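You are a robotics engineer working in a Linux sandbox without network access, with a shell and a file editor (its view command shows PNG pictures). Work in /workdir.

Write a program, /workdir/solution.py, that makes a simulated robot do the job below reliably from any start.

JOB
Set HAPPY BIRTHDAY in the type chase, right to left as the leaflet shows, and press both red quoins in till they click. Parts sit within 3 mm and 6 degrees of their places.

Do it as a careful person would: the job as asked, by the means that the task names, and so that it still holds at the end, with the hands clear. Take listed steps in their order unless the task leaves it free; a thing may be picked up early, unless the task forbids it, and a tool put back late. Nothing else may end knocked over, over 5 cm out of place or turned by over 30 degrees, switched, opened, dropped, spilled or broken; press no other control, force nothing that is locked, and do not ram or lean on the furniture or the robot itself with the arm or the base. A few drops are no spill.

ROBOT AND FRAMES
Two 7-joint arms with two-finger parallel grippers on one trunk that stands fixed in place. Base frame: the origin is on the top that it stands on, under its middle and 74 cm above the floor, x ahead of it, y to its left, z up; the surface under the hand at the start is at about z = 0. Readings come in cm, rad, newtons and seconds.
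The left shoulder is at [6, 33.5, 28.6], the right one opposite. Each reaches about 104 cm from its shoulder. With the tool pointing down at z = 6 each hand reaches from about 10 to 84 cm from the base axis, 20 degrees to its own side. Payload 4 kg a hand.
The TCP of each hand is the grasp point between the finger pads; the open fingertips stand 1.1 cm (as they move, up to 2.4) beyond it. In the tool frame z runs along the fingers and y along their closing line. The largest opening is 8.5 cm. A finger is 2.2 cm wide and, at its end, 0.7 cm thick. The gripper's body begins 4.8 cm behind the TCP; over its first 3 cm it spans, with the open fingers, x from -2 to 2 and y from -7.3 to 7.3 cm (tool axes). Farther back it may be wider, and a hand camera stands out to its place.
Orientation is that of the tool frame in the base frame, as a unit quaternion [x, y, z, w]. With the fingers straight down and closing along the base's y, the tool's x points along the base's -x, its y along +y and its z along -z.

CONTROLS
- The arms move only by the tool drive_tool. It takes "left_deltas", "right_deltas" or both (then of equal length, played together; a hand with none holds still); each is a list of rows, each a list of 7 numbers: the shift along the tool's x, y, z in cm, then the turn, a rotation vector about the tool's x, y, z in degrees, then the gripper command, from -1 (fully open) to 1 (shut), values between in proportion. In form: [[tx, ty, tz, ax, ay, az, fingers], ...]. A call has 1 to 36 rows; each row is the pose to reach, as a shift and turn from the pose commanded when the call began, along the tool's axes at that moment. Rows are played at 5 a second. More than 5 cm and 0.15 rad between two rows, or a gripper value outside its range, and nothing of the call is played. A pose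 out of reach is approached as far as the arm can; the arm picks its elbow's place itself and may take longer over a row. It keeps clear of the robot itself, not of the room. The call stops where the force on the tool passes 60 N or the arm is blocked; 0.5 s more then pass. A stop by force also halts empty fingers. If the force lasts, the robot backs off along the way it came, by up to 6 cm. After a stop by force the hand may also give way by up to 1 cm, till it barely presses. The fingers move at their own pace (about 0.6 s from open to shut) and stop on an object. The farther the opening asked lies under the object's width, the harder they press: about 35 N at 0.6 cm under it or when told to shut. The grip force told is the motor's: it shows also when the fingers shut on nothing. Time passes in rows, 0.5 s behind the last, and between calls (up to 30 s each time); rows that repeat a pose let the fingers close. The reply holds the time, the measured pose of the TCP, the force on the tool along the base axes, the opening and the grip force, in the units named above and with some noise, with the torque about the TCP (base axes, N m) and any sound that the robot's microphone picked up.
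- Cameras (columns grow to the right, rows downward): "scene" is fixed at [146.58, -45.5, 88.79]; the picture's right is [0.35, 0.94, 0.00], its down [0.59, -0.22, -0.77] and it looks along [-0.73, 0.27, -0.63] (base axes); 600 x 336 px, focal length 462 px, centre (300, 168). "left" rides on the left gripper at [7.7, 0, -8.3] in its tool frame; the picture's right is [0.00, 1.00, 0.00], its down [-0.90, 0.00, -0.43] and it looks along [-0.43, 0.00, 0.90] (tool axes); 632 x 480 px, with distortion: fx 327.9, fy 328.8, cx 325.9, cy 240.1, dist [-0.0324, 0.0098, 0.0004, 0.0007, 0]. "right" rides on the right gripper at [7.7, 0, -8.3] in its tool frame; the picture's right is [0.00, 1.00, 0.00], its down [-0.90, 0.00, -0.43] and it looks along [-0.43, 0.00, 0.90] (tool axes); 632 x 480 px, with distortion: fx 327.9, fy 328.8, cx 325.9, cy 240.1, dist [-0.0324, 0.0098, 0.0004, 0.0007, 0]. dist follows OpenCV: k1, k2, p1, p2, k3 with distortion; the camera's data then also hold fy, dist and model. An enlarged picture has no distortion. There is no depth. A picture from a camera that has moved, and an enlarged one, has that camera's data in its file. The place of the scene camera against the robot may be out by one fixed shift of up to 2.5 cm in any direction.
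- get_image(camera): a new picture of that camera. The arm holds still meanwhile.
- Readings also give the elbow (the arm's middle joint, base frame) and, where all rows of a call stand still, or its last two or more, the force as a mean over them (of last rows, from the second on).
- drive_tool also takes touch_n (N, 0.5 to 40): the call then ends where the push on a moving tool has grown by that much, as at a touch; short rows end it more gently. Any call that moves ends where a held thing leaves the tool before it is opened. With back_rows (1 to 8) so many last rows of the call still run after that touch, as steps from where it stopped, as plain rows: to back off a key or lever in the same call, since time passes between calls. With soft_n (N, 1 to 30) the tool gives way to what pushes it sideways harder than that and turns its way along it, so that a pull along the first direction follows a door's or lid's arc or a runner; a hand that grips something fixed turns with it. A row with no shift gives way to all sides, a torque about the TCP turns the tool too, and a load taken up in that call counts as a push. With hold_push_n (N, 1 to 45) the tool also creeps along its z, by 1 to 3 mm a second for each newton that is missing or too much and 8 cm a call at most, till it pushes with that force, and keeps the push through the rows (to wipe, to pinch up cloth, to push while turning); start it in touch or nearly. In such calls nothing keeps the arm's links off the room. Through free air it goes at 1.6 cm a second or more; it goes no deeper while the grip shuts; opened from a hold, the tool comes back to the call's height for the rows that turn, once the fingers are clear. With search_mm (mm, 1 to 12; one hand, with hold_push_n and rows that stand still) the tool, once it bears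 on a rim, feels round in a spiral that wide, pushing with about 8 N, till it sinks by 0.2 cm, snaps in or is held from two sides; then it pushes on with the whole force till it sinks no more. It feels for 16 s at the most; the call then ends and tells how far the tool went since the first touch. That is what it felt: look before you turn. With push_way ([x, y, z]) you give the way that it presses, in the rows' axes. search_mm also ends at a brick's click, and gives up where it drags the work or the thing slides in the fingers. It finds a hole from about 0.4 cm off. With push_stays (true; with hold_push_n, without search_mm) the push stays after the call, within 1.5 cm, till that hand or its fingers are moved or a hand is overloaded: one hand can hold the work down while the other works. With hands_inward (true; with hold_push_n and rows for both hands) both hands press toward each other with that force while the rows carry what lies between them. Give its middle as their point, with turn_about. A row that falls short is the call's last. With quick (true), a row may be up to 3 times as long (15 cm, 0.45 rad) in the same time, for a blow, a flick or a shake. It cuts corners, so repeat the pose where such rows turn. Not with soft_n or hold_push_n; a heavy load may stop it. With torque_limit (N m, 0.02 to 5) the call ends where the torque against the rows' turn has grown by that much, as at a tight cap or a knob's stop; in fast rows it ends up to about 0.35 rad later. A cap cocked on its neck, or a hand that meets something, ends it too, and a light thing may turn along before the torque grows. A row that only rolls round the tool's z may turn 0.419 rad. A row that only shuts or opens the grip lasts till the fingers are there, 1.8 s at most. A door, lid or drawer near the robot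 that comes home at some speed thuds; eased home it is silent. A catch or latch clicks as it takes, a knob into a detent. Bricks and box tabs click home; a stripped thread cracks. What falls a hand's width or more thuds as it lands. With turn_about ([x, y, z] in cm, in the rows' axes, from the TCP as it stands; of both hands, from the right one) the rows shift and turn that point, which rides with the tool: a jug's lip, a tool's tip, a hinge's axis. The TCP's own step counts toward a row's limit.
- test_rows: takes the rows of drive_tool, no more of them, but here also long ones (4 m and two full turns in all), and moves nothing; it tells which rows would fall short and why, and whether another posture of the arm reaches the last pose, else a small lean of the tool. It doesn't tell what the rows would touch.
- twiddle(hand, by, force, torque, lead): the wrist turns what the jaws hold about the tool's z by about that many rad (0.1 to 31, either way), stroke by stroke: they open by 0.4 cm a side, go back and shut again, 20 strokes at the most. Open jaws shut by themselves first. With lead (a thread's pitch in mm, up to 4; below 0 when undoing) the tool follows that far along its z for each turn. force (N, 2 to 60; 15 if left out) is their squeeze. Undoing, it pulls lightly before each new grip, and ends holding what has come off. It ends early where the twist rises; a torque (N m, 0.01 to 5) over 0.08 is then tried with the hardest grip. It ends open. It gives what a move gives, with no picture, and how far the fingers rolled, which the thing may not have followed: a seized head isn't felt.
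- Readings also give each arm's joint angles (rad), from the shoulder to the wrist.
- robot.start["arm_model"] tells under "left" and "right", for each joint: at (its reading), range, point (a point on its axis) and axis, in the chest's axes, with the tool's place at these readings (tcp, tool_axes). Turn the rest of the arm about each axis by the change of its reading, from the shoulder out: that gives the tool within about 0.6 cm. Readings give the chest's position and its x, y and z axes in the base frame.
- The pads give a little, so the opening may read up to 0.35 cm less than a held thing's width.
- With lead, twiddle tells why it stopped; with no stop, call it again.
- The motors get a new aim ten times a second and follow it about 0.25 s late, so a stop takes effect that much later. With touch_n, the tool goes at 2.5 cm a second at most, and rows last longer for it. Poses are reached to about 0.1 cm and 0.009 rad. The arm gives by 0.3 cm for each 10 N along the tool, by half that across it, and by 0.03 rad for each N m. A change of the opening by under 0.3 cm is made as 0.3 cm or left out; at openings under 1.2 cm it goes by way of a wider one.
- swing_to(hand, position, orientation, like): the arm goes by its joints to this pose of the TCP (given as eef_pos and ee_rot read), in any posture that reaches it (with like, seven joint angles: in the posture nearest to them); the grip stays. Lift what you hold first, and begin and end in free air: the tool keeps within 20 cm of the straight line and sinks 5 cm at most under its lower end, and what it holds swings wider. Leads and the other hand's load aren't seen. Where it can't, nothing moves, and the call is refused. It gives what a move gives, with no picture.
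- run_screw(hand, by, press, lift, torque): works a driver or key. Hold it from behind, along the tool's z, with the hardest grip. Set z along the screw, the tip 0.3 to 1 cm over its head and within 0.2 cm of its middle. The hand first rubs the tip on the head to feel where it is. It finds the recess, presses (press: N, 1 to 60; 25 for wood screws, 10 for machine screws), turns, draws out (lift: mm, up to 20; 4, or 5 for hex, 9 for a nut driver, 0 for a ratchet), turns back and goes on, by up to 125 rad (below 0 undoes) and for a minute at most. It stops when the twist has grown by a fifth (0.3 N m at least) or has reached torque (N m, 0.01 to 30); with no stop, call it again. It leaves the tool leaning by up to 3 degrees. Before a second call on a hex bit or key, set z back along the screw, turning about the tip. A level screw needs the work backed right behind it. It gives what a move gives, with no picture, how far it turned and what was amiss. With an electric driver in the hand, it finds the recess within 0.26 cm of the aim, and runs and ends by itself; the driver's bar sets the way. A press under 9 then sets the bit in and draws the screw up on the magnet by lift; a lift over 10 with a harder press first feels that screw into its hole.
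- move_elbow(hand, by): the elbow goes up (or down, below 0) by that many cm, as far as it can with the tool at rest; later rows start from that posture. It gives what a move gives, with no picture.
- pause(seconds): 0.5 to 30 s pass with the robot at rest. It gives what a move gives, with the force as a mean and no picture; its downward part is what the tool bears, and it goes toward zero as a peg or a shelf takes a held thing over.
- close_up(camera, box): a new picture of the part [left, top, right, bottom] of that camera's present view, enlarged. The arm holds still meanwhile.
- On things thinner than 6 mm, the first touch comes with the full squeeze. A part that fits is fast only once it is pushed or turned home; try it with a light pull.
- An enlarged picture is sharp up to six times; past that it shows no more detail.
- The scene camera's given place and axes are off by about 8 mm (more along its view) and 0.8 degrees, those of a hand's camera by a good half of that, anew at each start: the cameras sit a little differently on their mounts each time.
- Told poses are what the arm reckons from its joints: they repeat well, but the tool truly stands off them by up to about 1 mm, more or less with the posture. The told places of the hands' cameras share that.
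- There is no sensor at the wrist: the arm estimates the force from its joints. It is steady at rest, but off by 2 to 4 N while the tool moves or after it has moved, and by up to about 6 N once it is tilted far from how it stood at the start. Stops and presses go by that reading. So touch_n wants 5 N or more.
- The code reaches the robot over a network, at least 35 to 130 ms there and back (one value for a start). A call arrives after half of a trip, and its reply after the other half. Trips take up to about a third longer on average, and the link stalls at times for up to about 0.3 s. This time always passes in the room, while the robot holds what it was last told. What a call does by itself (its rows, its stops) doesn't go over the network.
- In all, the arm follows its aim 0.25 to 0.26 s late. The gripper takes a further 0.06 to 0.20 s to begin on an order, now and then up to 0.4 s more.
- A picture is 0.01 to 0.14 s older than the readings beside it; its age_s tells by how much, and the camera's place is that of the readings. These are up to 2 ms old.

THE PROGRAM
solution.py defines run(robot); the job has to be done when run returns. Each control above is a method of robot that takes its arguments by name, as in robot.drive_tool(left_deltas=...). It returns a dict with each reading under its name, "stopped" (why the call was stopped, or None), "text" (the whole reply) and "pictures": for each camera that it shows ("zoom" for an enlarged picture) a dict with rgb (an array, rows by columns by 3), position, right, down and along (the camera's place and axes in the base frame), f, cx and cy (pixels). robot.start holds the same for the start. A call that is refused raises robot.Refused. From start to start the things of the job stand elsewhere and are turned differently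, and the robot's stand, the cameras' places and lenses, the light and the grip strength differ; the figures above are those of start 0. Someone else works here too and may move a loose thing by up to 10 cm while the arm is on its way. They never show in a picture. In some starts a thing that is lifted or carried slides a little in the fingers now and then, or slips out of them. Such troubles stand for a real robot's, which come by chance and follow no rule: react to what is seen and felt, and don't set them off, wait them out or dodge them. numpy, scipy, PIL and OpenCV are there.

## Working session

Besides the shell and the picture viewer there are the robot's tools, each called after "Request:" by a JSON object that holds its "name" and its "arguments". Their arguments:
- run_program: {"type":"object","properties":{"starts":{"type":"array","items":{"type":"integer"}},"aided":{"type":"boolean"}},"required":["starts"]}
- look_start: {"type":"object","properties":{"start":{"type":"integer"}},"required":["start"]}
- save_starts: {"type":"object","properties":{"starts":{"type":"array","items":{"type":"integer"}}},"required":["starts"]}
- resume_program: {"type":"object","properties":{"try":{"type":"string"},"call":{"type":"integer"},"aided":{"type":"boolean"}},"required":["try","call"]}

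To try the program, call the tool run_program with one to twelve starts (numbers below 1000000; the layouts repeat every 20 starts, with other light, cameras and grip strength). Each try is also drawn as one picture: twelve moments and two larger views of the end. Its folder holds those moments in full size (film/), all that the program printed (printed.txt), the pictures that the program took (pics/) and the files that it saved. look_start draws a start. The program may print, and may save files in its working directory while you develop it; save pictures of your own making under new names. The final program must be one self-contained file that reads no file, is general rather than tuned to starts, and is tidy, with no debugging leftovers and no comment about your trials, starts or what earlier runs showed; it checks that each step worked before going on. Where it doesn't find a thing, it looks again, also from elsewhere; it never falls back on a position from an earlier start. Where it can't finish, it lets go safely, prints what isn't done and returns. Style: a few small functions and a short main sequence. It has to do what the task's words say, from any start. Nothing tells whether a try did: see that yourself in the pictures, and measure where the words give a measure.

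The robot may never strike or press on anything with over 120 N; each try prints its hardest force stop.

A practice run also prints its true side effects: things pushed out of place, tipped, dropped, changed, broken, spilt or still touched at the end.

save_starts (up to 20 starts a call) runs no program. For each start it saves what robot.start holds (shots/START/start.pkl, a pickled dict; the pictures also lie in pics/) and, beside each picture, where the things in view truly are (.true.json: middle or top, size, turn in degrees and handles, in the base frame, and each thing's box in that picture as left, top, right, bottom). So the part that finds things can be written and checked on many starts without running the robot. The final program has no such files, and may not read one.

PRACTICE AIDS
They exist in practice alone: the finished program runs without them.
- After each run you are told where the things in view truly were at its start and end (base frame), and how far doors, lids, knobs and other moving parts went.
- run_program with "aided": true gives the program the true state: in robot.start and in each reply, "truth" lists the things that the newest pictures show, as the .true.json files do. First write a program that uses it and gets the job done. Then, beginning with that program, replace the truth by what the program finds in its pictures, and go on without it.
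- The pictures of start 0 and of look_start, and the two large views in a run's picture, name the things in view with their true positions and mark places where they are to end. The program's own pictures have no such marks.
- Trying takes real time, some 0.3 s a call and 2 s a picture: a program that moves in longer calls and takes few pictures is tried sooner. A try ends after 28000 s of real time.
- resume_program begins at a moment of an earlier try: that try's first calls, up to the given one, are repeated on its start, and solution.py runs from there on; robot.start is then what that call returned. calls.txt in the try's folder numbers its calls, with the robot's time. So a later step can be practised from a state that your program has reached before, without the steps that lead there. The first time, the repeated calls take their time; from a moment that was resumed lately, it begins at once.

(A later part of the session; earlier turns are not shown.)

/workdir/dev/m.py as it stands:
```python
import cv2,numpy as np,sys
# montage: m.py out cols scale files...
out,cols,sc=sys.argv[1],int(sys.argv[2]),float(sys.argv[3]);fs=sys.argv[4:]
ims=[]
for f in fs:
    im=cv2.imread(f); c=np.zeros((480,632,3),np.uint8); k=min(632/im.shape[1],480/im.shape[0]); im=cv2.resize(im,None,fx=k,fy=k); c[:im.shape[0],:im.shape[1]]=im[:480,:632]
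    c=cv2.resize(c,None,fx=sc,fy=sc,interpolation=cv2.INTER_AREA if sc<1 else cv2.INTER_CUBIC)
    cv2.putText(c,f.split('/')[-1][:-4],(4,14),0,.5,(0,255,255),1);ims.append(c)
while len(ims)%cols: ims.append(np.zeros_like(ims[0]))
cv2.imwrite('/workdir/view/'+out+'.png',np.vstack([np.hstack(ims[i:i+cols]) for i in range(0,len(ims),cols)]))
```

```bash
cd /workdir && cat > dev/pattern.py <<'EOF'
# print a compact call pattern of a run, cut into steps at each picture sequence
import sys,re
for d in sys.argv[1:]:
    calls=[l.split() for l in open(d+'/calls.txt')]
    s=''.join({'drive_tool':'d','swing_to':'s','get_image':'G','close_up':'c','test_rows':'t'}.get(c[3],'?') for c in calls)
    # normal steps
    s2=re.sub(r's+d?Gc+tddddddd?s+Gdddddd(dd)*G',lambda m:'[L%d]'%len(m.group()),s)
    s2=re.sub(r's+d?Gc+tdddddds+ddddd?',lambda m:'[m]',s2)
    print(d[-3:],s2); print()
EOF
python3 dev/pattern.py runs/049_start31{0,1,2,3,4,5,6,7,8,9}
```

```text
310 ddssGsGsGsGssGsGsGsGssGsGsGsGsGccccc[L20][L20]ssdGctddddddsGdddddddddGsdGccccc[L20][L20]sdGctddddddsGdddddddGddddddddd[m][L20]sdGccc[L20][L20][L20][L20][L20][m][L20][m][L20][m]sdGctddddddsGdddddddGddddddddddds

311 ddsGsGsGsGssGsGsGsGssGsGsGsGsGccccc[L20][L21][L20]sdGccccsGccssdGc[L20][m][L20][m]sdGctddddddsGddddGdddddddddd[m][L21][m][L21][m][L21][L21][m][L20][L20][L20]sdGssdGc[m][L20][m]sdGctddddddsGddddGddddddddds

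312 ddssGsGsGsGssGsGsGsGssGsGsGsGsGcccccccc[L20][L20][L20]sdGcccsGcccsGcsGcsGc[L21][L20]sdGctddddddsGdddddddGddddddddd[L21][L20][m][L20][m][L20][L20][L20][m][L20][m][L20][m][L24]dddddddds

313 ddsGsGsGsGssGsGsGsGssGsGsGsGsGccccccccc[L21][L20][L21]sdGccccssdGccccsGcc[L20][L26]sdGctddddddsGddddGdddddddddd[m][L21][L20][m][L21][m][L20]sdGc[m][L20][L20][m][L20][m][L20][m]sdGctddddddsGddddGddddddddddds

314 ddsGsGsGsGssGsGsGsGssGsGsGsGsGccccc[L26][L20]sdGccccc[L20][L21]sdG[L19]sdGctddddddsGdddddddGddddddddddsdGcsGccc[m][L21][L20]sdGccc[m][L21][L21][L20][L20][L20][L20]sdGctddddddsGddddGdddddddddds

315 ddssGsGsGsGssGsGsGsGssGsGsGsGsGccccccc[L26]sdGccccccsGcc[m][L20][L20][L20][L20]sdGctddddddsdsdGcsGc[m]sdGctddddddsGdddddddGdddddddddddd[m][L20][L20][L21][m][L20][m][L20][L20]sdGcc[L21][m][L20]sdGcsGcsGcsGcssGsGcsGcsGsGcsGsGsGcsGssGsGsdGctddddddsGdddddddGdddddddddddds

316 ddsGsGsGsGssGsGsGsGssGsGsGsGsGcccccssGcsGcccsGccsGcc[L20][m][L20][L20][m][L26]sdGctddddsdGcsGcsdGctddddsdGcsGc[m][L20][m]sdGctddddddsGddddGdddddddddssGcsGc[m][L21][m][L20][m][L20][m][L20][m]ssdGc[L19]ssdGctddddddsGdddddddddG[m][L20][m][L20][m]sdGctddddddsGddddGddddddddds

317 ddsGsGsGsGssGsGsGsGssGsGsGsGsGccccccc[L20]sdGccc[L21][L20][L20][L21]sdGccccssdGctddddddsdsdGccsGcc[m]sdGctddddddsGddddGdddddddddd[L20][L20]sdGctdddddddsdGccsGcsdGsdGc[m][L20][L20][L21][L20]sdGcsGcsdddddddsddddssdGcc[m][L20][m][L20]sdGcsGcsGsGsGsG[L24]ddddddddds

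318 ddssGsGsGsGssGsGsGsGssGsGsGsGsGccccccsGccc[L20][L20][L20][L22][L20]sdGcccc[m]sdGctddddddsGddddGdddddddddddd[m][L20][L21][L21][L20][L20]sdGcsssGc[L21][L20][m][L21][m]sdGctddddddsGdddddddGdddddddddddds

319 ddsGssGsGsGssGsGsGsGssGsGsGsGsGcccccccc[L20][L20][L21]sdGcccsGcccsGcssdGcsGcc[m][L20][L20]sdGcctddddddsGddddGdddddddddddd[L21][L20][L20][m][L20][L20][L20][L20][m][L20][L30]dddddddddddddds
```

View /workdir/runs/049_start315/film.png

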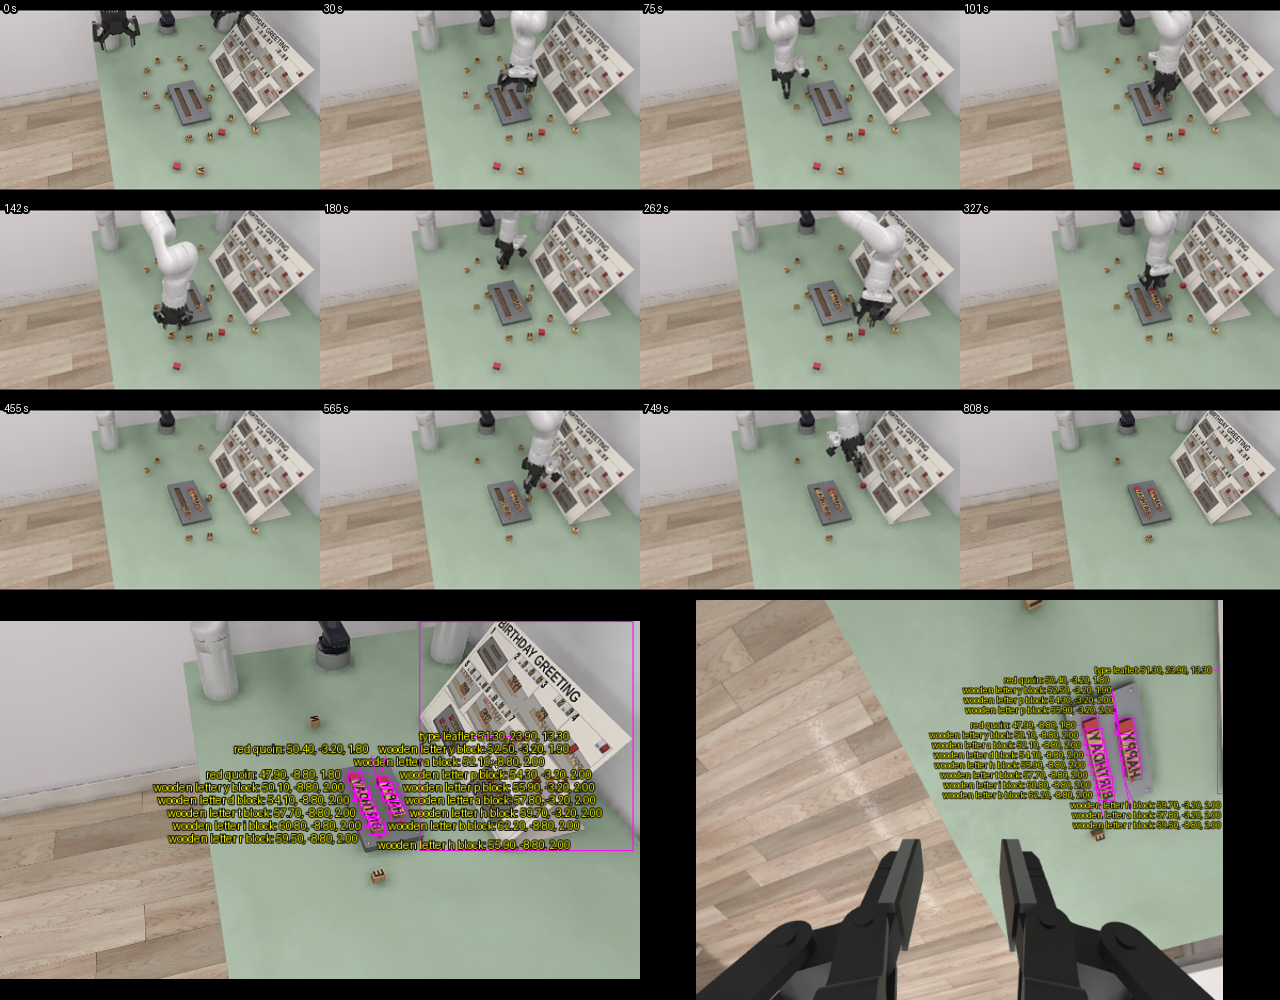

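```bash
cd /workdir && cat > dev/odd.py <<'EOF'
# list the pictures round the irregular steps of a run
import sys,re,glob
d=sys.argv[1]
calls=[l.split() for l in open(d+'/calls.txt')]
s=''.join({'drive_tool':'d','swing_to':'s','get_image':'G','close_up':'c','test_rows':'t'}.get(c[3],'?') for c in calls)
pics=sorted(glob.glob(d+'/pics/*.png'))[3:]
idx=[i for i,c in enumerate(s) if c in 'Gc']
assert len(idx)==len(pics),(len(idx),len(pics))
at=dict(zip(idx,pics))
for m in re.finditer(sys.argv[2],s):
    i=m.start()
    print(*[at[j] for j in idx if j>=i and s[j]=='G'][:int(sys.argv[3])])
EOF
a=$(python3 dev/odd.py runs/049_start315 'Gctddddddsds' 3); b=$(python3 dev/odd.py runs/049_start316 'Gctdddds' 3); c=$(python3 dev/odd.py runs/049_start317 'Gct(ddddddsds|ddddddds)' 3); echo $a; echo $b; echo $c; python3 dev/m.py a 3 0.62 $a $b $c
```

```text
runs/049_start315/pics/206_right.png runs/049_start315/pics/220_right.png runs/049_start315/pics/223_right.png
runs/049_start316/pics/201_left.png runs/049_start316/pics/211_left.png runs/049_start316/pics/214_left.png runs/049_start316/pics/219_left.png runs/049_start316/pics/228_left.png runs/049_start316/pics/232_left.png
runs/049_start317/pics/183_right.png runs/049_start317/pics/197_right.png runs/049_start317/pics/201_right.png runs/049_start317/pics/297_right.png runs/049_start317/pics/310_right.png runs/049_start317/pics/314_right.png
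```

View /workdir/view/a.png

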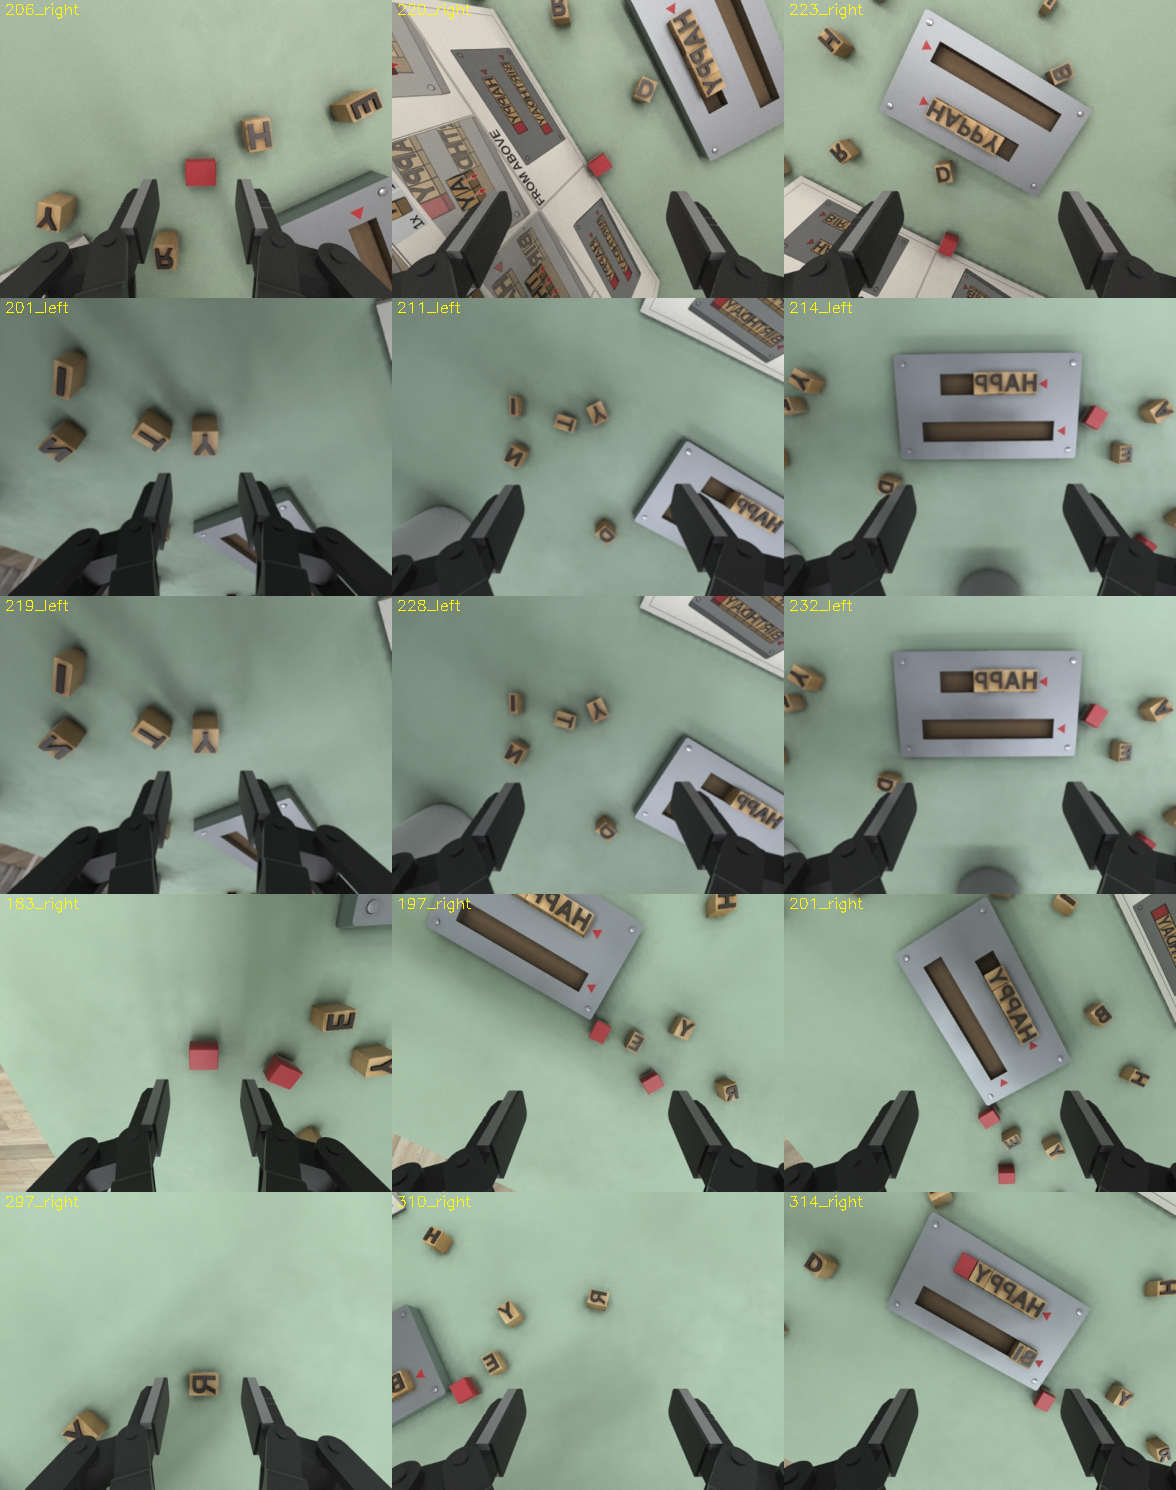

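```bash
cd /workdir && ls runs/049_start315/film; python3 - <<'EOF'
import cv2,glob,numpy as np
fs=sorted(glob.glob('/workdir/runs/049_start315/film/*.png'))
ims=[cv2.imread(f,0) for f in fs]
h,w=ims[0].shape; print(h,w)
# a patch at the leaflet's far upper corner
y0,y1,x0,x1=int(h*.25),int(h*.55),int(w*.85),int(w*.98)
for f,im in zip(fs,ims):
    if im.shape!=ims[0].shape: continue
    print(f.split('/')[-1], np.round(cv2.phaseCorrelate(np.float32(ims[0][y0:y1,x0:x1]),np.float32(im[y0:y1,x0:x1]))[0],2))
EOF
cmp solution.py old/solution_048.py && echo same
```

```text
00_0s.png
01_30s.png
02_75s.png
03_101s.png
04_142s.png
05_180s.png
06_262s.png
07_327s.png
08_455s.png
09_565s.png
10_749s.png
11_808s.png
400 640
00_0s.png [0. 0.]
01_30s.png [-0.02  0.02]
02_75s.png [-0.02  0.03]
03_101s.png [-0.01  0.01]
04_142s.png [-0.02  0.02]
05_180s.png [-0.02  0.01]
06_262s.png [-0.01  0.04]
07_327s.png [-0.02  0.01]
08_455s.png [-0.01  0.01]
09_565s.png [-0.01  0.01]
10_749s.png [-0.02  0.02]
11_808s.png [ 3.03 -0.59]
same
```

Request:
{"name": "run_program", "arguments": {"starts": [324,325,331,333,336,339,322,327,335,337]}}

```text
start 324: the program ran to its end; ended at 809 s after 506 calls; force stops 0; side effects: none; picture: runs/050_start324/film.png
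truly, at the start (base frame, cm): wooden letter h block middle [43.9, -16.0, 1.2], turned 46.0 degrees; wooden letter a block middle [39.7, -28.2, 1.2], turned 144.0 degrees; wooden letter p block middle [18.7, -14.4, 1.2], turned -128.0 degrees; wooden letter p block middle [34.1, 28.5, 1.2], turned -134.0 degrees; wooden letter y block middle [17.5, -9.7, 1.2], turned -136.0 degrees; wooden letter b block middle [34.7, -29.3, 1.2], turned 78.0 degrees; wooden letter i block middle [16.1, 27.3, 1.2], turned 161.0 degrees; wooden letter r block middle [8.6, -11.5, 1.2], turned -4.0 degrees; wooden letter t block middle [34.7, 11.3, 1.2], turned -41.0 degrees; wooden letter h block middle [20.7, -36.7, 1.2], turned -129.0 degrees; wooden letter d block middle [16.1, 16.3, 1.2], turned 143.0 degrees; wooden letter a block middle [11.0, 5.3, 1.2], turned -7.0 degrees; wooden letter y block middle [22.6, 12.2, 1.2], turned 27.0 degrees; red quoin middle [14.0, -16.2, 1.0], turned -109.0 degrees; red quoin middle [14.3, -28.9, 1.0], turned -109.0 degrees; type leaflet middle [59.7, -4.0, 13.3], turned -91.0 degrees
truly, at the end (base frame, cm): wooden letter h block middle [31.8, -14.7, 2.0], turned -90.0 degrees; wooden letter a block middle [26.2, -7.0, 2.0], turned -90.0 degrees; wooden letter p block middle [31.8, -10.9, 2.0], turned -90.0 degrees; wooden letter p block middle [31.8, -9.3, 2.0], turned -90.0 degrees; wooden letter y block middle [31.8, -7.4, 2.0], turned -90.0 degrees; wooden letter b block middle [26.2, -17.2, 2.0], turned -90.0 degrees; wooden letter i block middle [26.2, -15.8, 2.0], turned -90.0 degrees; wooden letter r block middle [26.2, -14.4, 2.0], turned -90.0 degrees; wooden letter t block middle [26.2, -12.7, 2.0], turned -90.0 degrees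; wooden letter h block middle [26.2, -10.9, 2.0], turned -90.0 degrees; wooden letter d block middle [26.2, -9.0, 2.0], turned -89.0 degrees; wooden letter a block middle [31.8, -12.8, 2.0], turned -90.0 degrees; wooden letter y block middle [26.2, -5.0, 2.0], turned -91.0 degrees; red quoin middle [31.8, -5.4, 1.8], turned 90.0 degrees; red quoin middle [26.2, -2.9, 1.8], turned -90.0 degrees

start 325: the program ran to its end; ended at 935 s after 556 calls; force stops 0; side effects: none; picture: runs/050_start325/film.png
truly, at the start (base frame, cm): wooden letter h block middle [22.9, 19.4, 1.2], turned -144.0 degrees; wooden letter a block middle [41.6, -3.8, 1.2], turned 11.0 degrees; wooden letter p block middle [34.4, 13.5, 1.2], turned 10.0 degrees; wooden letter p block middle [38.4, 27.8, 1.2], turned -164.0 degrees; wooden letter y block middle [15.7, -7.5, 1.2], turned -60.0 degrees; wooden letter b block middle [42.2, -19.0, 1.2], turned 128.0 degrees; wooden letter i block middle [33.8, 35.7, 1.2], turned 55.0 degrees; wooden letter r block middle [11.9, -18.4, 1.2], turned 12.0 degrees; wooden letter t block middle [28.4, 32.3, 1.2], turned 168.0 degrees; wooden letter h block middle [34.6, -21.8, 1.2], turned 126.0 degrees; wooden letter d block middle [25.6, 11.8, 1.2], turned 153.0 degrees; wooden letter a block middle [29.7, 25.2, 1.2], turned -110.0 degrees; wooden letter y block middle [36.1, 8.6, 1.2], turned -50.0 degrees; red quoin middle [27.8, -28.6, 1.0], turned 178.0 degrees; red quoin middle [23.3, -37.0, 1.0], turned -105.0 degrees; type leaflet middle [58.6, -6.1, 13.3], turned -86.0 degrees
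truly, at the end (base frame, cm): wooden letter h block middle [31.8, -9.7, 2.0], turned -90.0 degrees; wooden letter a block middle [26.2, -2.1, 2.0], turned -90.0 degrees; wooden letter p block middle [31.8, -5.9, 2.0], turned -90.0 degrees; wooden letter p block middle [31.8, -4.3, 2.0], turned -90.0 degrees; wooden letter y block middle [26.2, -0.1, 2.0], turned -90.0 degrees; wooden letter b block middle [26.2, -12.2, 2.0], turned -90.0 degrees; wooden letter i block middle [26.2, -10.9, 2.0], turned -90.0 degrees; wooden letter r block middle [26.2, -9.5, 2.0], turned -90.0 degrees; wooden letter t block middle [26.2, -7.7, 2.0], turned -90.0 degrees; wooden letter h block middle [26.2, -5.9, 2.0], turned -90.0 degrees; wooden letter d block middle [26.2, -4.1, 2.0], turned -90.0 degrees; wooden letter a block middle [31.8, -7.8, 2.0], turned -90.0 degrees; wooden letter y block middle [31.8, -2.4, 2.0], turned -90.0 degrees; red quoin middle [31.8, -0.4, 1.8], turned -90.0 degrees; red quoin middle [26.2, 2.1, 1.8], turned -90.0 degrees

start 331: the program ran to its end; ended at 820 s after 509 calls; force stops 0; side effects: none; picture: runs/050_start331/film.png
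truly, at the start (base frame, cm): wooden letter h block middle [20.9, -11.5, 1.2], turned 158.0 degrees; wooden letter a block middle [42.2, -29.6, 1.2], turned -171.0 degrees; wooden letter p block middle [22.0, 12.9, 1.2], turned -76.0 degrees; wooden letter p block middle [39.2, 21.8, 1.2], turned -158.0 degrees; wooden letter y block middle [15.8, -24.0, 1.2], turned -87.0 degrees; wooden letter b block middle [31.1, -42.8, 1.2], turned 153.0 degrees; wooden letter i block middle [35.6, 29.0, 1.2], turned -104.0 degrees; wooden letter r block middle [32.0, -21.1, 1.2], turned 74.0 degrees; wooden letter t block middle [28.2, 13.8, 1.2], turned 20.0 degrees; wooden letter h block middle [13.9, -5.2, 1.2], turned 133.0 degrees; wooden letter d block middle [18.9, -1.4, 1.2], turned 130.0 degrees; wooden letter a block middle [12.0, 5.4, 1.2], turned -141.0 degrees; wooden letter y block middle [25.3, 34.6, 1.2], turned 91.0 degrees; red quoin middle [36.5, -24.1, 1.0], turned 128.0 degrees; red quoin middle [17.5, -30.3, 1.0], turned 9.0 degrees; type leaflet middle [56.7, 0.9, 13.3], turned -78.0 degrees
truly, at the end (base frame, cm): wooden letter h block middle [26.2, -5.9, 2.0], turned -90.0 degrees; wooden letter a block middle [26.2, -2.1, 2.0], turned -90.0 degrees; wooden letter p block middle [31.8, -5.9, 2.0], turned -90.0 degrees; wooden letter p block middle [31.8, -4.3, 2.0], turned -90.0 degrees; wooden letter y block middle [31.8, -2.5, 2.0], turned -90.0 degrees; wooden letter b block middle [26.2, -12.2, 2.0], turned -90.0 degrees; wooden letter i block middle [26.2, -10.8, 2.0], turned -90.0 degrees; wooden letter r block middle [26.2, -9.4, 2.0], turned -90.0 degrees; wooden letter t block middle [26.2, -7.7, 2.0], turned -90.0 degrees; wooden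 letter h block middle [31.8, -9.7, 2.0], turned -90.0 degrees; wooden letter d block middle [26.2, -4.0, 2.0], turned -90.0 degrees; wooden letter a block middle [31.8, -7.8, 2.0], turned -90.0 degrees; wooden letter y block middle [26.2, -0.1, 2.0], turned -90.0 degrees; red quoin middle [26.2, 2.1, 1.8], turned 90.0 degrees; red quoin middle [31.8, -0.4, 1.8], turned 90.0 degrees

start 333: the program ran to its end; ended at 835 s after 523 calls; force stops 0; side effects: none; picture: runs/050_start333/film.png
truly, at the start (base frame, cm): wooden letter h block middle [33.1, 24.2, 1.2], turned 83.0 degrees; wooden letter a block middle [28.4, -22.5, 1.2], turned -18.0 degrees; wooden letter p block middle [8.9, 14.9, 1.2], turned -78.0 degrees; wooden letter p block middle [12.9, -4.7, 1.2], turned -34.0 degrees; wooden letter y block middle [44.2, -4.8, 1.2], turned 95.0 degrees; wooden letter b block middle [30.4, -36.0, 1.2], turned 174.0 degrees; wooden letter i block middle [39.2, 17.5, 1.2], turned 137.0 degrees; wooden letter r block middle [39.9, -25.0, 1.2], turned -11.0 degrees; wooden letter t block middle [27.2, 34.0, 1.2], turned 30.0 degrees; wooden letter h block middle [29.3, 9.9, 1.2], turned 100.0 degrees; wooden letter d block middle [18.2, -17.2, 1.2], turned -41.0 degrees; wooden letter a block middle [10.7, 2.7, 1.2], turned -168.0 degrees; wooden letter y block middle [36.7, 7.2, 1.2], turned -53.0 degrees; red quoin middle [40.3, -19.1, 1.0], turned -169.0 degrees; red quoin middle [18.8, -23.6, 1.0], turned -80.0 degrees; type leaflet middle [60.6, -1.5, 13.3], turned -98.0 degrees
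truly, at the end (base frame, cm): wooden letter h block middle [26.2, -5.9, 2.0], turned -90.0 degrees; wooden letter a block middle [26.2, -2.1, 2.0], turned -90.0 degrees; wooden letter p block middle [31.8, -5.9, 2.0], turned -90.0 degrees; wooden letter p block middle [31.8, -4.3, 2.0], turned -90.0 degrees; wooden letter y block middle [31.8, -2.5, 2.0], turned -90.0 degrees; wooden letter b block middle [26.2, -12.2, 2.0], turned -90.0 degrees; wooden letter i block middle [26.2, -10.9, 2.0], turned 90.0 degrees; wooden letter r block middle [26.2, -9.5, 2.0], turned -90.0 degrees; wooden letter t block middle [26.2, -7.7, 2.0], turned -90.0 degrees; wooden letter h block middle [31.8, -9.7, 2.0], turned -90.0 degrees; wooden letter d block middle [26.2, -4.1, 2.0], turned -90.0 degrees; wooden letter a block middle [31.8, -7.8, 2.0], turned -90.0 degrees; wooden letter y block middle [26.2, -0.1, 2.0], turned -90.0 degrees; red quoin middle [31.8, -0.4, 1.8], turned 90.0 degrees; red quoin middle [26.2, 2.1, 1.8], turned 90.0 degrees

start 336: the program ran to its end; ended at 1207 s after 721 calls; force stops 0; side effects: none; picture: runs/050_start336/film.png
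truly, at the start (base frame, cm): wooden letter h block middle [39.5, -11.7, 1.2], turned 173.0 degrees; wooden letter a block middle [28.5, -21.2, 1.2], turned 36.0 degrees; wooden letter p block middle [12.0, 24.6, 1.2], turned 119.0 degrees; wooden letter p block middle [17.5, -7.7, 1.2], turned -42.0 degrees; wooden letter y block middle [49.3, -23.5, 1.2], turned -175.0 degrees; wooden letter b block middle [13.5, -26.7, 1.2], turned 37.0 degrees; wooden letter i block middle [28.3, 31.5, 1.2], turned 117.0 degrees; wooden letter r block middle [27.5, -31.7, 1.2], turned -56.0 degrees; wooden letter t block middle [29.6, 25.1, 1.2], turned -168.0 degrees; wooden letter h block middle [14.6, -31.2, 1.2], turned -57.0 degrees; wooden letter d block middle [19.2, 13.2, 1.2], turned -16.0 degrees; wooden letter a block middle [20.6, 20.1, 1.2], turned -116.0 degrees; wooden letter y block middle [32.5, 13.8, 1.2], turned 142.0 degrees; red quoin middle [27.7, -13.3, 1.0], turned 61.0 degrees; red quoin middle [9.5, -22.1, 1.0], turned 57.0 degrees; type leaflet middle [57.4, 4.1, 13.3], turned -83.0 degrees
truly, at the end (base frame, cm): wooden letter h block middle [26.2, -0.9, 2.0], turned -90.0 degrees; wooden letter a block middle [31.8, -2.8, 2.0], turned -90.0 degrees; wooden letter p block middle [31.8, 0.7, 2.0], turned -90.0 degrees; wooden letter p block middle [31.8, -0.9, 2.0], turned -90.0 degrees; wooden letter y block middle [26.2, 4.9, 2.0], turned -90.0 degrees; wooden letter b block middle [26.2, -7.2, 2.0], turned -90.0 degrees; wooden letter i block middle [26.2, -5.9, 2.0], turned 90.0 degrees; wooden letter r block middle [26.2, -4.5, 2.0], turned -90.0 degrees; wooden letter t block middle [26.2, -2.7, 2.0], turned -90.0 degrees; wooden letter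 h block middle [31.8, -4.7, 2.0], turned -90.0 degrees; wooden letter d block middle [26.2, 1.0, 2.0], turned -90.0 degrees; wooden letter a block middle [26.2, 2.9, 2.0], turned -90.0 degrees; wooden letter y block middle [31.8, 2.6, 2.0], turned -90.0 degrees; red quoin middle [26.2, 7.1, 1.8], turned 90.0 degrees; red quoin middle [31.8, 4.6, 1.8], turned -90.0 degrees

start 339: the program ran to its end; ended at 922 s after 635 calls; force stops 0; side effects: none; picture: runs/050_start339/film.png
truly, at the start (base frame, cm): wooden letter h block middle [56.3, -3.1, 1.2], turned 24.0 degrees; wooden letter a block middle [43.2, -3.2, 1.2], turned 160.0 degrees; wooden letter p block middle [79.4, 4.3, 1.2], turned -88.0 degrees; wooden letter p block middle [66.6, -10.3, 1.2], turned -57.0 degrees; wooden letter y block middle [49.6, 21.6, 1.2], turned 97.0 degrees; wooden letter b block middle [40.3, 7.2, 1.2], turned 64.0 degrees; wooden letter i block middle [61.5, -3.6, 1.2], turned -169.0 degrees; wooden letter r block middle [33.0, -6.5, 1.2], turned -125.0 degrees; wooden letter t block middle [73.5, 4.4, 1.2], turned 52.0 degrees; wooden letter h block middle [27.7, -2.4, 1.2], turned 135.0 degrees; wooden letter d block middle [73.5, 18.0, 1.2], turned -68.0 degrees; wooden letter a block middle [66.0, 26.5, 1.2], turned 39.0 degrees; wooden letter y block middle [78.3, -7.7, 1.2], turned 88.0 degrees; red quoin middle [38.9, 2.0, 1.0], turned -154.0 degrees; red quoin middle [42.0, 16.0, 1.0], turned 34.0 degrees; wooden letter e block middle [37.7, 11.9, 1.2], turned -178.0 degrees
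truly, at the end (base frame, cm): wooden letter h block middle [50.3, 3.2, 2.0], turned -180.0 degrees; wooden letter a block middle [52.2, 3.2, 2.0], turned -180.0 degrees; wooden letter p block middle [55.7, 3.2, 2.0], turned 180.0 degrees; wooden letter p block middle [54.1, 3.2, 2.0], turned 180.0 degrees; wooden letter y block middle [59.9, 8.8, 2.0], turned -180.0 degrees; wooden letter b block middle [47.8, 8.8, 2.0], turned -180.0 degrees; wooden letter i block middle [49.1, 8.8, 2.0], turned 0.0 degrees; wooden letter r block middle [50.5, 8.9, 2.0], turned -180.0 degrees; wooden letter t block middle [52.3, 8.8, 2.0], turned -180.0 degrees; wooden letter h block middle [54.1, 8.8, 2.0], turned -180.0 degrees; wooden letter d block middle [56.0, 8.8, 2.0], turned -180.0 degrees; wooden letter a block middle [57.9, 8.8, 2.0], turned -180.0 degrees; wooden letter y block middle [57.6, 3.2, 2.0], turned -180.0 degrees; red quoin middle [59.6, 3.2, 1.8], turned -180.0 degrees; red quoin middle [62.1, 8.8, 1.8], turned -180.0 degrees; type leaflet middle [58.8, -24.7, 13.3], turned 180.0 degrees

start 322: the program ran to its end; ended at 732 s after 511 calls; force stops 0; side effects: none; picture: runs/050_start322/film.png
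truly, at the start (base frame, cm): wooden letter h block middle [58.9, 6.0, 1.2], turned 38.0 degrees; wooden letter a block middle [63.6, 6.5, 1.2], turned -143.0 degrees; wooden letter p block middle [16.6, -13.5, 1.2], turned -157.0 degrees; wooden letter p block middle [63.8, -14.0, 1.2], turned -152.0 degrees; wooden letter y block middle [87.9, 4.0, 1.2], turned 8.0 degrees; wooden letter b block middle [94.2, 1.0, 1.2], turned 67.0 degrees; wooden letter i block middle [48.3, 1.2, 1.2], turned 85.0 degrees; wooden letter r block middle [57.6, -26.4, 1.2], turned 46.0 degrees; wooden letter t block middle [45.6, -19.3, 1.2], turned 44.0 degrees; wooden letter h block middle [40.8, -7.9, 1.2], turned 177.0 degrees; wooden letter d block middle [31.9, -10.9, 1.2], turned -106.0 degrees; wooden letter a block middle [45.9, -24.3, 1.2], turned 155.0 degrees; wooden letter y block middle [25.1, 0.0, 1.2], turned 147.0 degrees; red quoin middle [80.7, -4.7, 1.0], turned -165.0 degrees; red quoin middle [77.1, -14.4, 1.0], turned 148.0 degrees; type leaflet middle [62.2, 23.8, 13.3], turned -13.0 degrees
truly, at the end (base frame, cm): wooden letter h block middle [55.9, -8.8, 2.0], turned 0.0 degrees; wooden letter a block middle [52.1, -8.8, 2.0], turned 0.0 degrees; wooden letter p block middle [55.9, -3.2, 2.0], turned 0.0 degrees; wooden letter p block middle [54.3, -3.2, 2.0], turned 0.0 degrees; wooden letter y block middle [50.1, -8.8, 2.0], turned 0.0 degrees; wooden letter b block middle [62.2, -8.8, 2.0], turned 0.0 degrees; wooden letter i block middle [60.8, -8.8, 2.0], turned 0.0 degrees; wooden letter r block middle [59.4, -8.8, 2.0], turned 0.0 degrees; wooden letter t block middle [57.7, -8.8, 2.0], turned 0.0 degrees; wooden letter h block middle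 [59.7, -3.2, 2.0], turned 0.0 degrees; wooden letter d block middle [54.0, -8.8, 2.0], turned 0.0 degrees; wooden letter a block middle [57.8, -3.2, 2.0], turned 0.0 degrees; wooden letter y block middle [52.5, -3.2, 2.0], turned 0.0 degrees; red quoin middle [50.4, -3.2, 1.8], turned 180.0 degrees; red quoin middle [47.9, -8.8, 1.8], turned 0.0 degrees; type leaflet middle [62.2, 23.8, 13.3], turned -13.0 degrees

start 327: the program ran to its end; ended at 697 s after 456 calls; force stops 0; side effects: none; picture: runs/050_start327/film.png
truly, at the start (base frame, cm): wooden letter h block middle [56.9, -26.5, 1.2], turned 96.0 degrees; wooden letter a block middle [66.2, 6.3, 1.2], turned 97.0 degrees; wooden letter p block middle [19.2, -4.5, 1.2], turned -176.0 degrees; wooden letter p block middle [59.4, 6.9, 1.2], turned 139.0 degrees; wooden letter y block middle [81.0, -6.7, 1.2], turned -28.0 degrees; wooden letter b block middle [66.7, 1.6, 1.2], turned -166.0 degrees; wooden letter i block middle [43.0, -7.1, 1.2], turned 157.0 degrees; wooden letter r block middle [77.4, 0.6, 1.2], turned -92.0 degrees; wooden letter t block middle [36.0, 2.9, 1.2], turned 83.0 degrees; wooden letter h block middle [86.6, -8.9, 1.2], turned -115.0 degrees; wooden letter d block middle [40.9, 0.6, 1.2], turned -31.0 degrees; wooden letter a block middle [52.8, 7.3, 1.2], turned -34.0 degrees; wooden letter y block middle [26.3, -7.0, 1.2], turned -161.0 degrees; red quoin middle [72.1, -4.7, 1.0], turned -26.0 degrees; red quoin middle [68.6, -27.6, 1.0], turned 130.0 degrees; type leaflet middle [58.7, 22.2, 13.3], turned -2.0 degrees
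truly, at the end (base frame, cm): wooden letter h block middle [55.9, -8.8, 2.0], turned 0.0 degrees; wooden letter a block middle [52.1, -8.8, 2.0], turned 0.0 degrees; wooden letter p block middle [54.3, -3.2, 2.0], turned 0.0 degrees; wooden letter p block middle [55.9, -3.2, 2.0], turned 0.0 degrees; wooden letter y block middle [50.0, -8.8, 2.0], turned 0.0 degrees; wooden letter b block middle [62.2, -8.8, 2.0], turned 0.0 degrees; wooden letter i block middle [60.8, -8.8, 2.0], turned 180.0 degrees; wooden letter r block middle [59.4, -8.8, 2.0], turned 0.0 degrees; wooden letter t block middle [57.7, -8.8, 2.0], turned 0.0 degrees; wooden letter h block middle [59.7, -3.2, 2.0], turned 0.0 degrees; wooden letter d block middle [54.0, -8.8, 2.0], turned 0.0 degrees; wooden letter a block middle [57.8, -3.2, 2.0], turned 0.0 degrees; wooden letter y block middle [52.5, -3.2, 2.0], turned 0.0 degrees; red quoin middle [47.9, -8.8, 1.8], turned 0.0 degrees; red quoin middle [50.4, -3.2, 1.8], turned 0.0 degrees; type leaflet middle [58.7, 22.2, 13.3], turned -2.0 degrees

start 335: the program ran to its end; ended at 732 s after 531 calls; force stops 0; side effects: none; picture: runs/050_start335/film.png
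truly, at the start (base frame, cm): wooden letter h block middle [46.8, -23.1, 1.2], turned -98.0 degrees; wooden letter a block middle [85.6, -12.3, 1.2], turned 158.0 degrees; wooden letter p block middle [34.2, -0.3, 1.2], turned 39.0 degrees; wooden letter p block middle [50.2, 7.0, 1.2], turned -142.0 degrees; wooden letter y block middle [75.5, 14.1, 1.2], turned 50.0 degrees; wooden letter b block middle [49.5, -13.8, 1.2], turned -37.0 degrees; wooden letter i block middle [54.6, -19.9, 1.2], turned 174.0 degrees; wooden letter r block middle [67.9, 7.3, 1.2], turned 66.0 degrees; wooden letter t block middle [31.5, -18.9, 1.2], turned -148.0 degrees; wooden letter h block middle [73.8, -4.1, 1.2], turned 73.0 degrees; wooden letter d block middle [55.6, 3.3, 1.2], turned 38.0 degrees; wooden letter a block middle [21.6, 12.8, 1.2], turned -9.0 degrees; wooden letter y block middle [27.3, -0.8, 1.2], turned 178.0 degrees; red quoin middle [73.1, 1.2, 1.0], turned -26.0 degrees; red quoin middle [81.9, -19.8, 1.0], turned -31.0 degrees; type leaflet middle [51.3, 23.3, 13.3], turned 0.0 degrees
truly, at the end (base frame, cm): wooden letter h block middle [59.7, -3.2, 2.0], turned 0.0 degrees; wooden letter a block middle [52.1, -8.8, 2.0], turned 0.0 degrees; wooden letter p block middle [55.9, -3.2, 2.0], turned 0.0 degrees; wooden letter p block middle [54.3, -3.2, 2.0], turned 0.0 degrees; wooden letter y block middle [50.1, -8.8, 2.0], turned 0.0 degrees; wooden letter b block middle [62.2, -8.8, 2.0], turned 0.0 degrees; wooden letter i block middle [60.8, -8.8, 2.0], turned 0.0 degrees; wooden letter r block middle [59.4, -8.8, 2.0], turned 0.0 degrees; wooden letter t block middle [57.7, -8.8, 2.0], turned 0.0 degrees; wooden letter h block middle [55.9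, -8.8, 2.0], turned 0.0 degrees; wooden letter d block middle [54.0, -8.8, 2.0], turned 0.0 degrees; wooden letter a block middle [57.8, -3.2, 2.0], turned 0.0 degrees; wooden letter y block middle [52.5, -3.2, 2.0], turned 0.0 degrees; red quoin middle [50.4, -3.2, 1.8], turned -180.0 degrees; red quoin middle [47.9, -8.8, 1.8], turned 180.0 degrees; type leaflet middle [51.3, 23.3, 13.3], turned 0.0 degrees

start 337: the program ran to its end; ended at 805 s after 534 calls; force stops 0; side effects: none; picture: runs/050_start337/film.png
truly, at the start (base frame, cm): wooden letter h block middle [47.9, -15.8, 1.2], turned 103.0 degrees; wooden letter a block middle [52.2, 3.5, 1.2], turned -44.0 degrees; wooden letter p block middle [40.9, -3.8, 1.2], turned 101.0 degrees; wooden letter p block middle [57.3, 9.0, 1.2], turned 39.0 degrees; wooden letter y block middle [76.6, -7.3, 1.2], turned 6.0 degrees; wooden letter b block middle [62.5, 5.9, 1.2], turned 103.0 degrees; wooden letter i block middle [48.9, 7.8, 1.2], turned -62.0 degrees; wooden letter r block middle [86.9, -11.2, 1.2], turned 47.0 degrees; wooden letter t block middle [43.6, 2.5, 1.2], turned -35.0 degrees; wooden letter h block middle [72.5, 6.9, 1.2], turned -54.0 degrees; wooden letter d block middle [34.6, -11.7, 1.2], turned 169.0 degrees; wooden letter a block middle [31.4, -22.6, 1.2], turned -119.0 degrees; wooden letter y block middle [22.4, -15.8, 1.2], turned 168.0 degrees; red quoin middle [77.2, -15.4, 1.0], turned 151.0 degrees; red quoin middle [74.9, -22.3, 1.0], turned -4.0 degrees; type leaflet middle [48.5, 23.3, 13.3], turned 4.0 degrees
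truly, at the end (base frame, cm): wooden letter h block middle [59.7, -3.2, 2.0], turned 0.0 degrees; wooden letter a block middle [57.8, -3.2, 2.0], turned 0.0 degrees; wooden letter p block middle [55.9, -3.2, 2.0], turned 0.0 degrees; wooden letter p block middle [54.3, -3.2, 2.0], turned 0.0 degrees; wooden letter y block middle [50.0, -8.8, 2.0], turned 0.0 degrees; wooden letter b block middle [62.2, -8.8, 2.0], turned 0.0 degrees; wooden letter i block middle [60.8, -8.8, 2.0], turned 180.0 degrees; wooden letter r block middle [59.4, -8.8, 2.0], turned 0.0 degrees; wooden letter t block middle [57.7, -8.8, 2.0], turned 0.0 degrees; wooden letter h block middle [55.9, -8.8, 2.0], turned 0.0 degrees; wooden letter d block middle [54.0, -8.8, 2.0], turned 0.0 degrees; wooden letter a block middle [52.0, -8.8, 2.0], turned 1.0 degrees; wooden letter y block middle [52.5, -3.2, 2.0], turned 0.0 degrees; red quoin middle [47.9, -8.8, 1.8], turned 180.0 degrees; red quoin middle [50.4, -3.2, 1.8], turned 0.0 degrees; type leaflet middle [48.5, 23.3, 13.3], turned 4.0 degrees
```

```bash
cd /workdir && python3 dev/pattern.py runs/050_start{324,325,331,333,336,339,322,327,335,337} | sed 's/\[L2[01]\]/L/g; s/\[m\]/m/g'; python3 dev/pattern.py runs/048_start30{0,1,2,3,4,6,7,8,9} | sed 's/\[L2[01]\]/L/g; s/\[m\]/m/g'; cat runs/050_start*/printed.txt | wc -c
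```

```text
324 ddsGsGsGsGssGsGsGsGssGsGsGsGsGccccsGccccsGcsGcLLLmLLsdGctddddddsGddddGddddddddssdGccccmssdGsdGcmLmLLLssdGcmssdGc[L19]mLLLmsdGctddddddsGddddGdddddddddds

325 ddsGssGsGsGssGsGsGsGssGsGsGsGsGcccccccsdGcmsdGc[L19]mLLsdGccssGcccsGcccsGcssGccmLLmsdGctddddddsGddddGdddddddddmLmLmLmLmLLLLm[L24]ddddddddds

331 ddsGsGsGsGsssGsGsGsGssGsGsGsGsGccccLLLsdGccccsGccssdGcLmLmsdGctddddddsGddddGdddddddddmLmLmLLmLLLssdGccmLmsdGctddddddsGddddGddddddddds

333 ddsGsGsGsGssGsGsGsGssGsGsGsGsGccccccccLLLsdGccccLLssdGctddddddsGddddGddddddddddsdGcccmssdGctddddddsdsdGcsGLLmLmLmLmLmLmLmsdGctddddddsGddddGdddddddddds

336 ddssGsGsGsGssGsGsGsGssGsGsGsGsGcccccssGcsGcccsGccsGccsdGctddddddsdsdGcsGcssGccsdGcmsdGcmLmL[L27]mLLmsdGctddddddsGddddGddddddddddssdGctddddddsdsdGcccsGccsGccsGccsGccsGssdGsGssdddddddssddddsdGcccLsdGcmLmLmLsdGcsGcsdddddddsddddsdGcsGssdGssGsGsdddddddssddddsdGcLLmLmLmsdGctddddddsGddddGdddddddddds

339 ddsGsGsGsGssGsGsGsGssGsGsGsGsGcccccLsdGccccccLLmLLsdGctddddddsGddddddddddddddddsdddddsdGcccccsGccsGcsdddddddsdGcsGcsGcsGcsGccsGcsGccsGccsGcsGccsGccsGcsddddddmssdGctddddddsGddddsdddddsdGcsGcsGsddddddddsddddL[L30]ddddddddddddLLLmLLLLsdGccLsdGcsGcsGssdGssGsG[L24]ddddddddddddddds

322 ddssGsGsGsGssGsGsGsGssGsGsGsGsGcccccc[L26]LLsdGcccsGccccmLLsdGcsGccmsdGctddddddsGdddddddGddddddddddddm[L22]mLssdGccLLLLLsdGcsdGcssdGcsdGcmLmsdGctddddddsGdddddddGdddddddddds

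327 ddssGsGsGsGssGsGsGsGssGsGsGsGsGcccsGcsGccsGcccsGcccmLLLLsdGctddddddsdGccsGcLssdGctddddddsGdddddddGddddddddLmLmLLLLLmLssdGctddddddsGddddGddddddddds

335 ddssGsGsGsGssGsGsGsGssGsGsGsGsGccccccc[L26]sdGccccsGccsGcLsdGctddddddsdGcsGL[L26]LmsdGctddddddsGdddddddGddddddddmLLLmLsdGcsGcmLLsdGccmLmLmsdGctddddddsGdddddddGdddddddds

337 ddssGsGsGsGssGsGsGsGssGsGsGsGsGcccccccLsdGcccLLsdGctddddddsdsdGccsGcsGcsGcccccsGccsGcsGcsGcsGsdddddddsddddsdGcsGsGssGsGsdddddddssddddsdGcLL[L25]dddddddddddsdGctddddddsGdddddddddGLmLLLsdGctddddddsGdddddddddGmsdGc[L19]mLmsdGctddddddsGddddGdddddddds

300 ddssGsGsGsGssGsGsGsGssGsGsGsGsGccccccccLLLsdGccccccLsdGctddddddsdsdGcsGcmLmsdGctddddddsGdddddddGddddddddddddsdGccsGcsGssGsGsGsdddddddsssddddsdGcssGccmLLsdGcmLLLLLLmsdGctddddddsGddddGddddddddds

301 ddsGsGsGsGssGsGsGsGssGsGsGsGsGccccsGcsGcccsdGctddddddsdGccsGccc[L26]LL[L23]LsdGctddddddsGdddddddGdddddddddmLLsdGcmLLLLmsdGctddddddsGdddddddddGLssdGctddddddsGdddddddGddddddddddds

302 ddssGsGsGsGssGsGsGsGssGsGsGsGsGccccccLLssdGctddddddsGdddddddddGsdGccsGcccmLLssdGccsdGcctddddddsdGccsGsGccsGccsGccsGsdddddddsddddsdGcsGsGsGsGsdGctddddddsGdddddddGddddddddddddsdGcsGccmLmLLLLLLsdGcsdGccssdGcsdGcsGcsdddddddsddddsdGcsGsGsGsGsGcmL[L24]ddddddddds

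303 ddsGsGsGsGssGsGsGsGssGsGsGsGsGcccccccsGcccLLLLLsdGccmsdGctddddddsGddddGdddddddddLLLLsdGccssdGc[L19]LmLmLmsdGctddddddsGddddGddddddddddds

304 ddsGsGsGsGssGsGsGsGssGsGsGsGsGccccccsGccccsGccLLLmLLsdGctddddddsGddddGddddddddddmLmLLLssdGcccsdGcmssdGc[L19]mLLLmsdGctddddddsGddddGddddddddddds

306 ddssGsGsGsGssGsGsGsGssGsGsGsGsGcccccc[L26]sdGcccccccLLLLmsdGctddddddsGddddGdddddddddsdGccLLLLsdGcccsGcsdGcmsdGc[L19]LmLmLsdGctddddddsGddddGddddddddds

307 ddssGsGsGsGssGsGsGsGssGsGsGsGsGccccLsdGcccccccLLsdGcsGcLsdGctddddddsdsdGcsGLssdGctddddddsGddddGdddddddddLmLmLLmLLLmLssdGctddddddsGddddGddddddddddds

308 ddsGsGsGsGssGsGsGsGssGsGsGsGsGccccccLsdGcccccsGcccmLsdGctddddddsdGcccsGLLLsdGctddddddsGddddGddddddddddddmLLmLLLLLsdGcmLm[L24]ddddddddddds

309 ddsGsGsGsGssGsGsGsGssGsGsGsGsGcccccccc[L26]LLLLsdGcccccsdGctddddddsGdddddddGddddddddmLLmLLsdGcmLLLLmsdGctddddddsGddddGdddddddddddds

0
```

```bash
cd /workdir && a=$(python3 dev/odd.py runs/050_start339 'GctddddddsGdddddddddddddddds' 28); python3 dev/m.py a 6 0.36 $a; b=""; for s in 333 336 327 335 337; do b="$b $(python3 dev/odd.py runs/050_start$s 'Gctddddddsd(s|G)' 2)"; done; echo $b | sed 's/runs.050_start//g'; python3 dev/m.py b 4 0.5 $b
```

```text
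333/pics/232_left.png 333/pics/245_left.png 336/pics/068_left.png 336/pics/083_left.png 336/pics/346_right.png 336/pics/360_right.png 327/pics/178_left.png 327/pics/190_left.png 335/pics/120_right.png 335/pics/133_right.png 337/pics/128_right.png 337/pics/142_right.png
```

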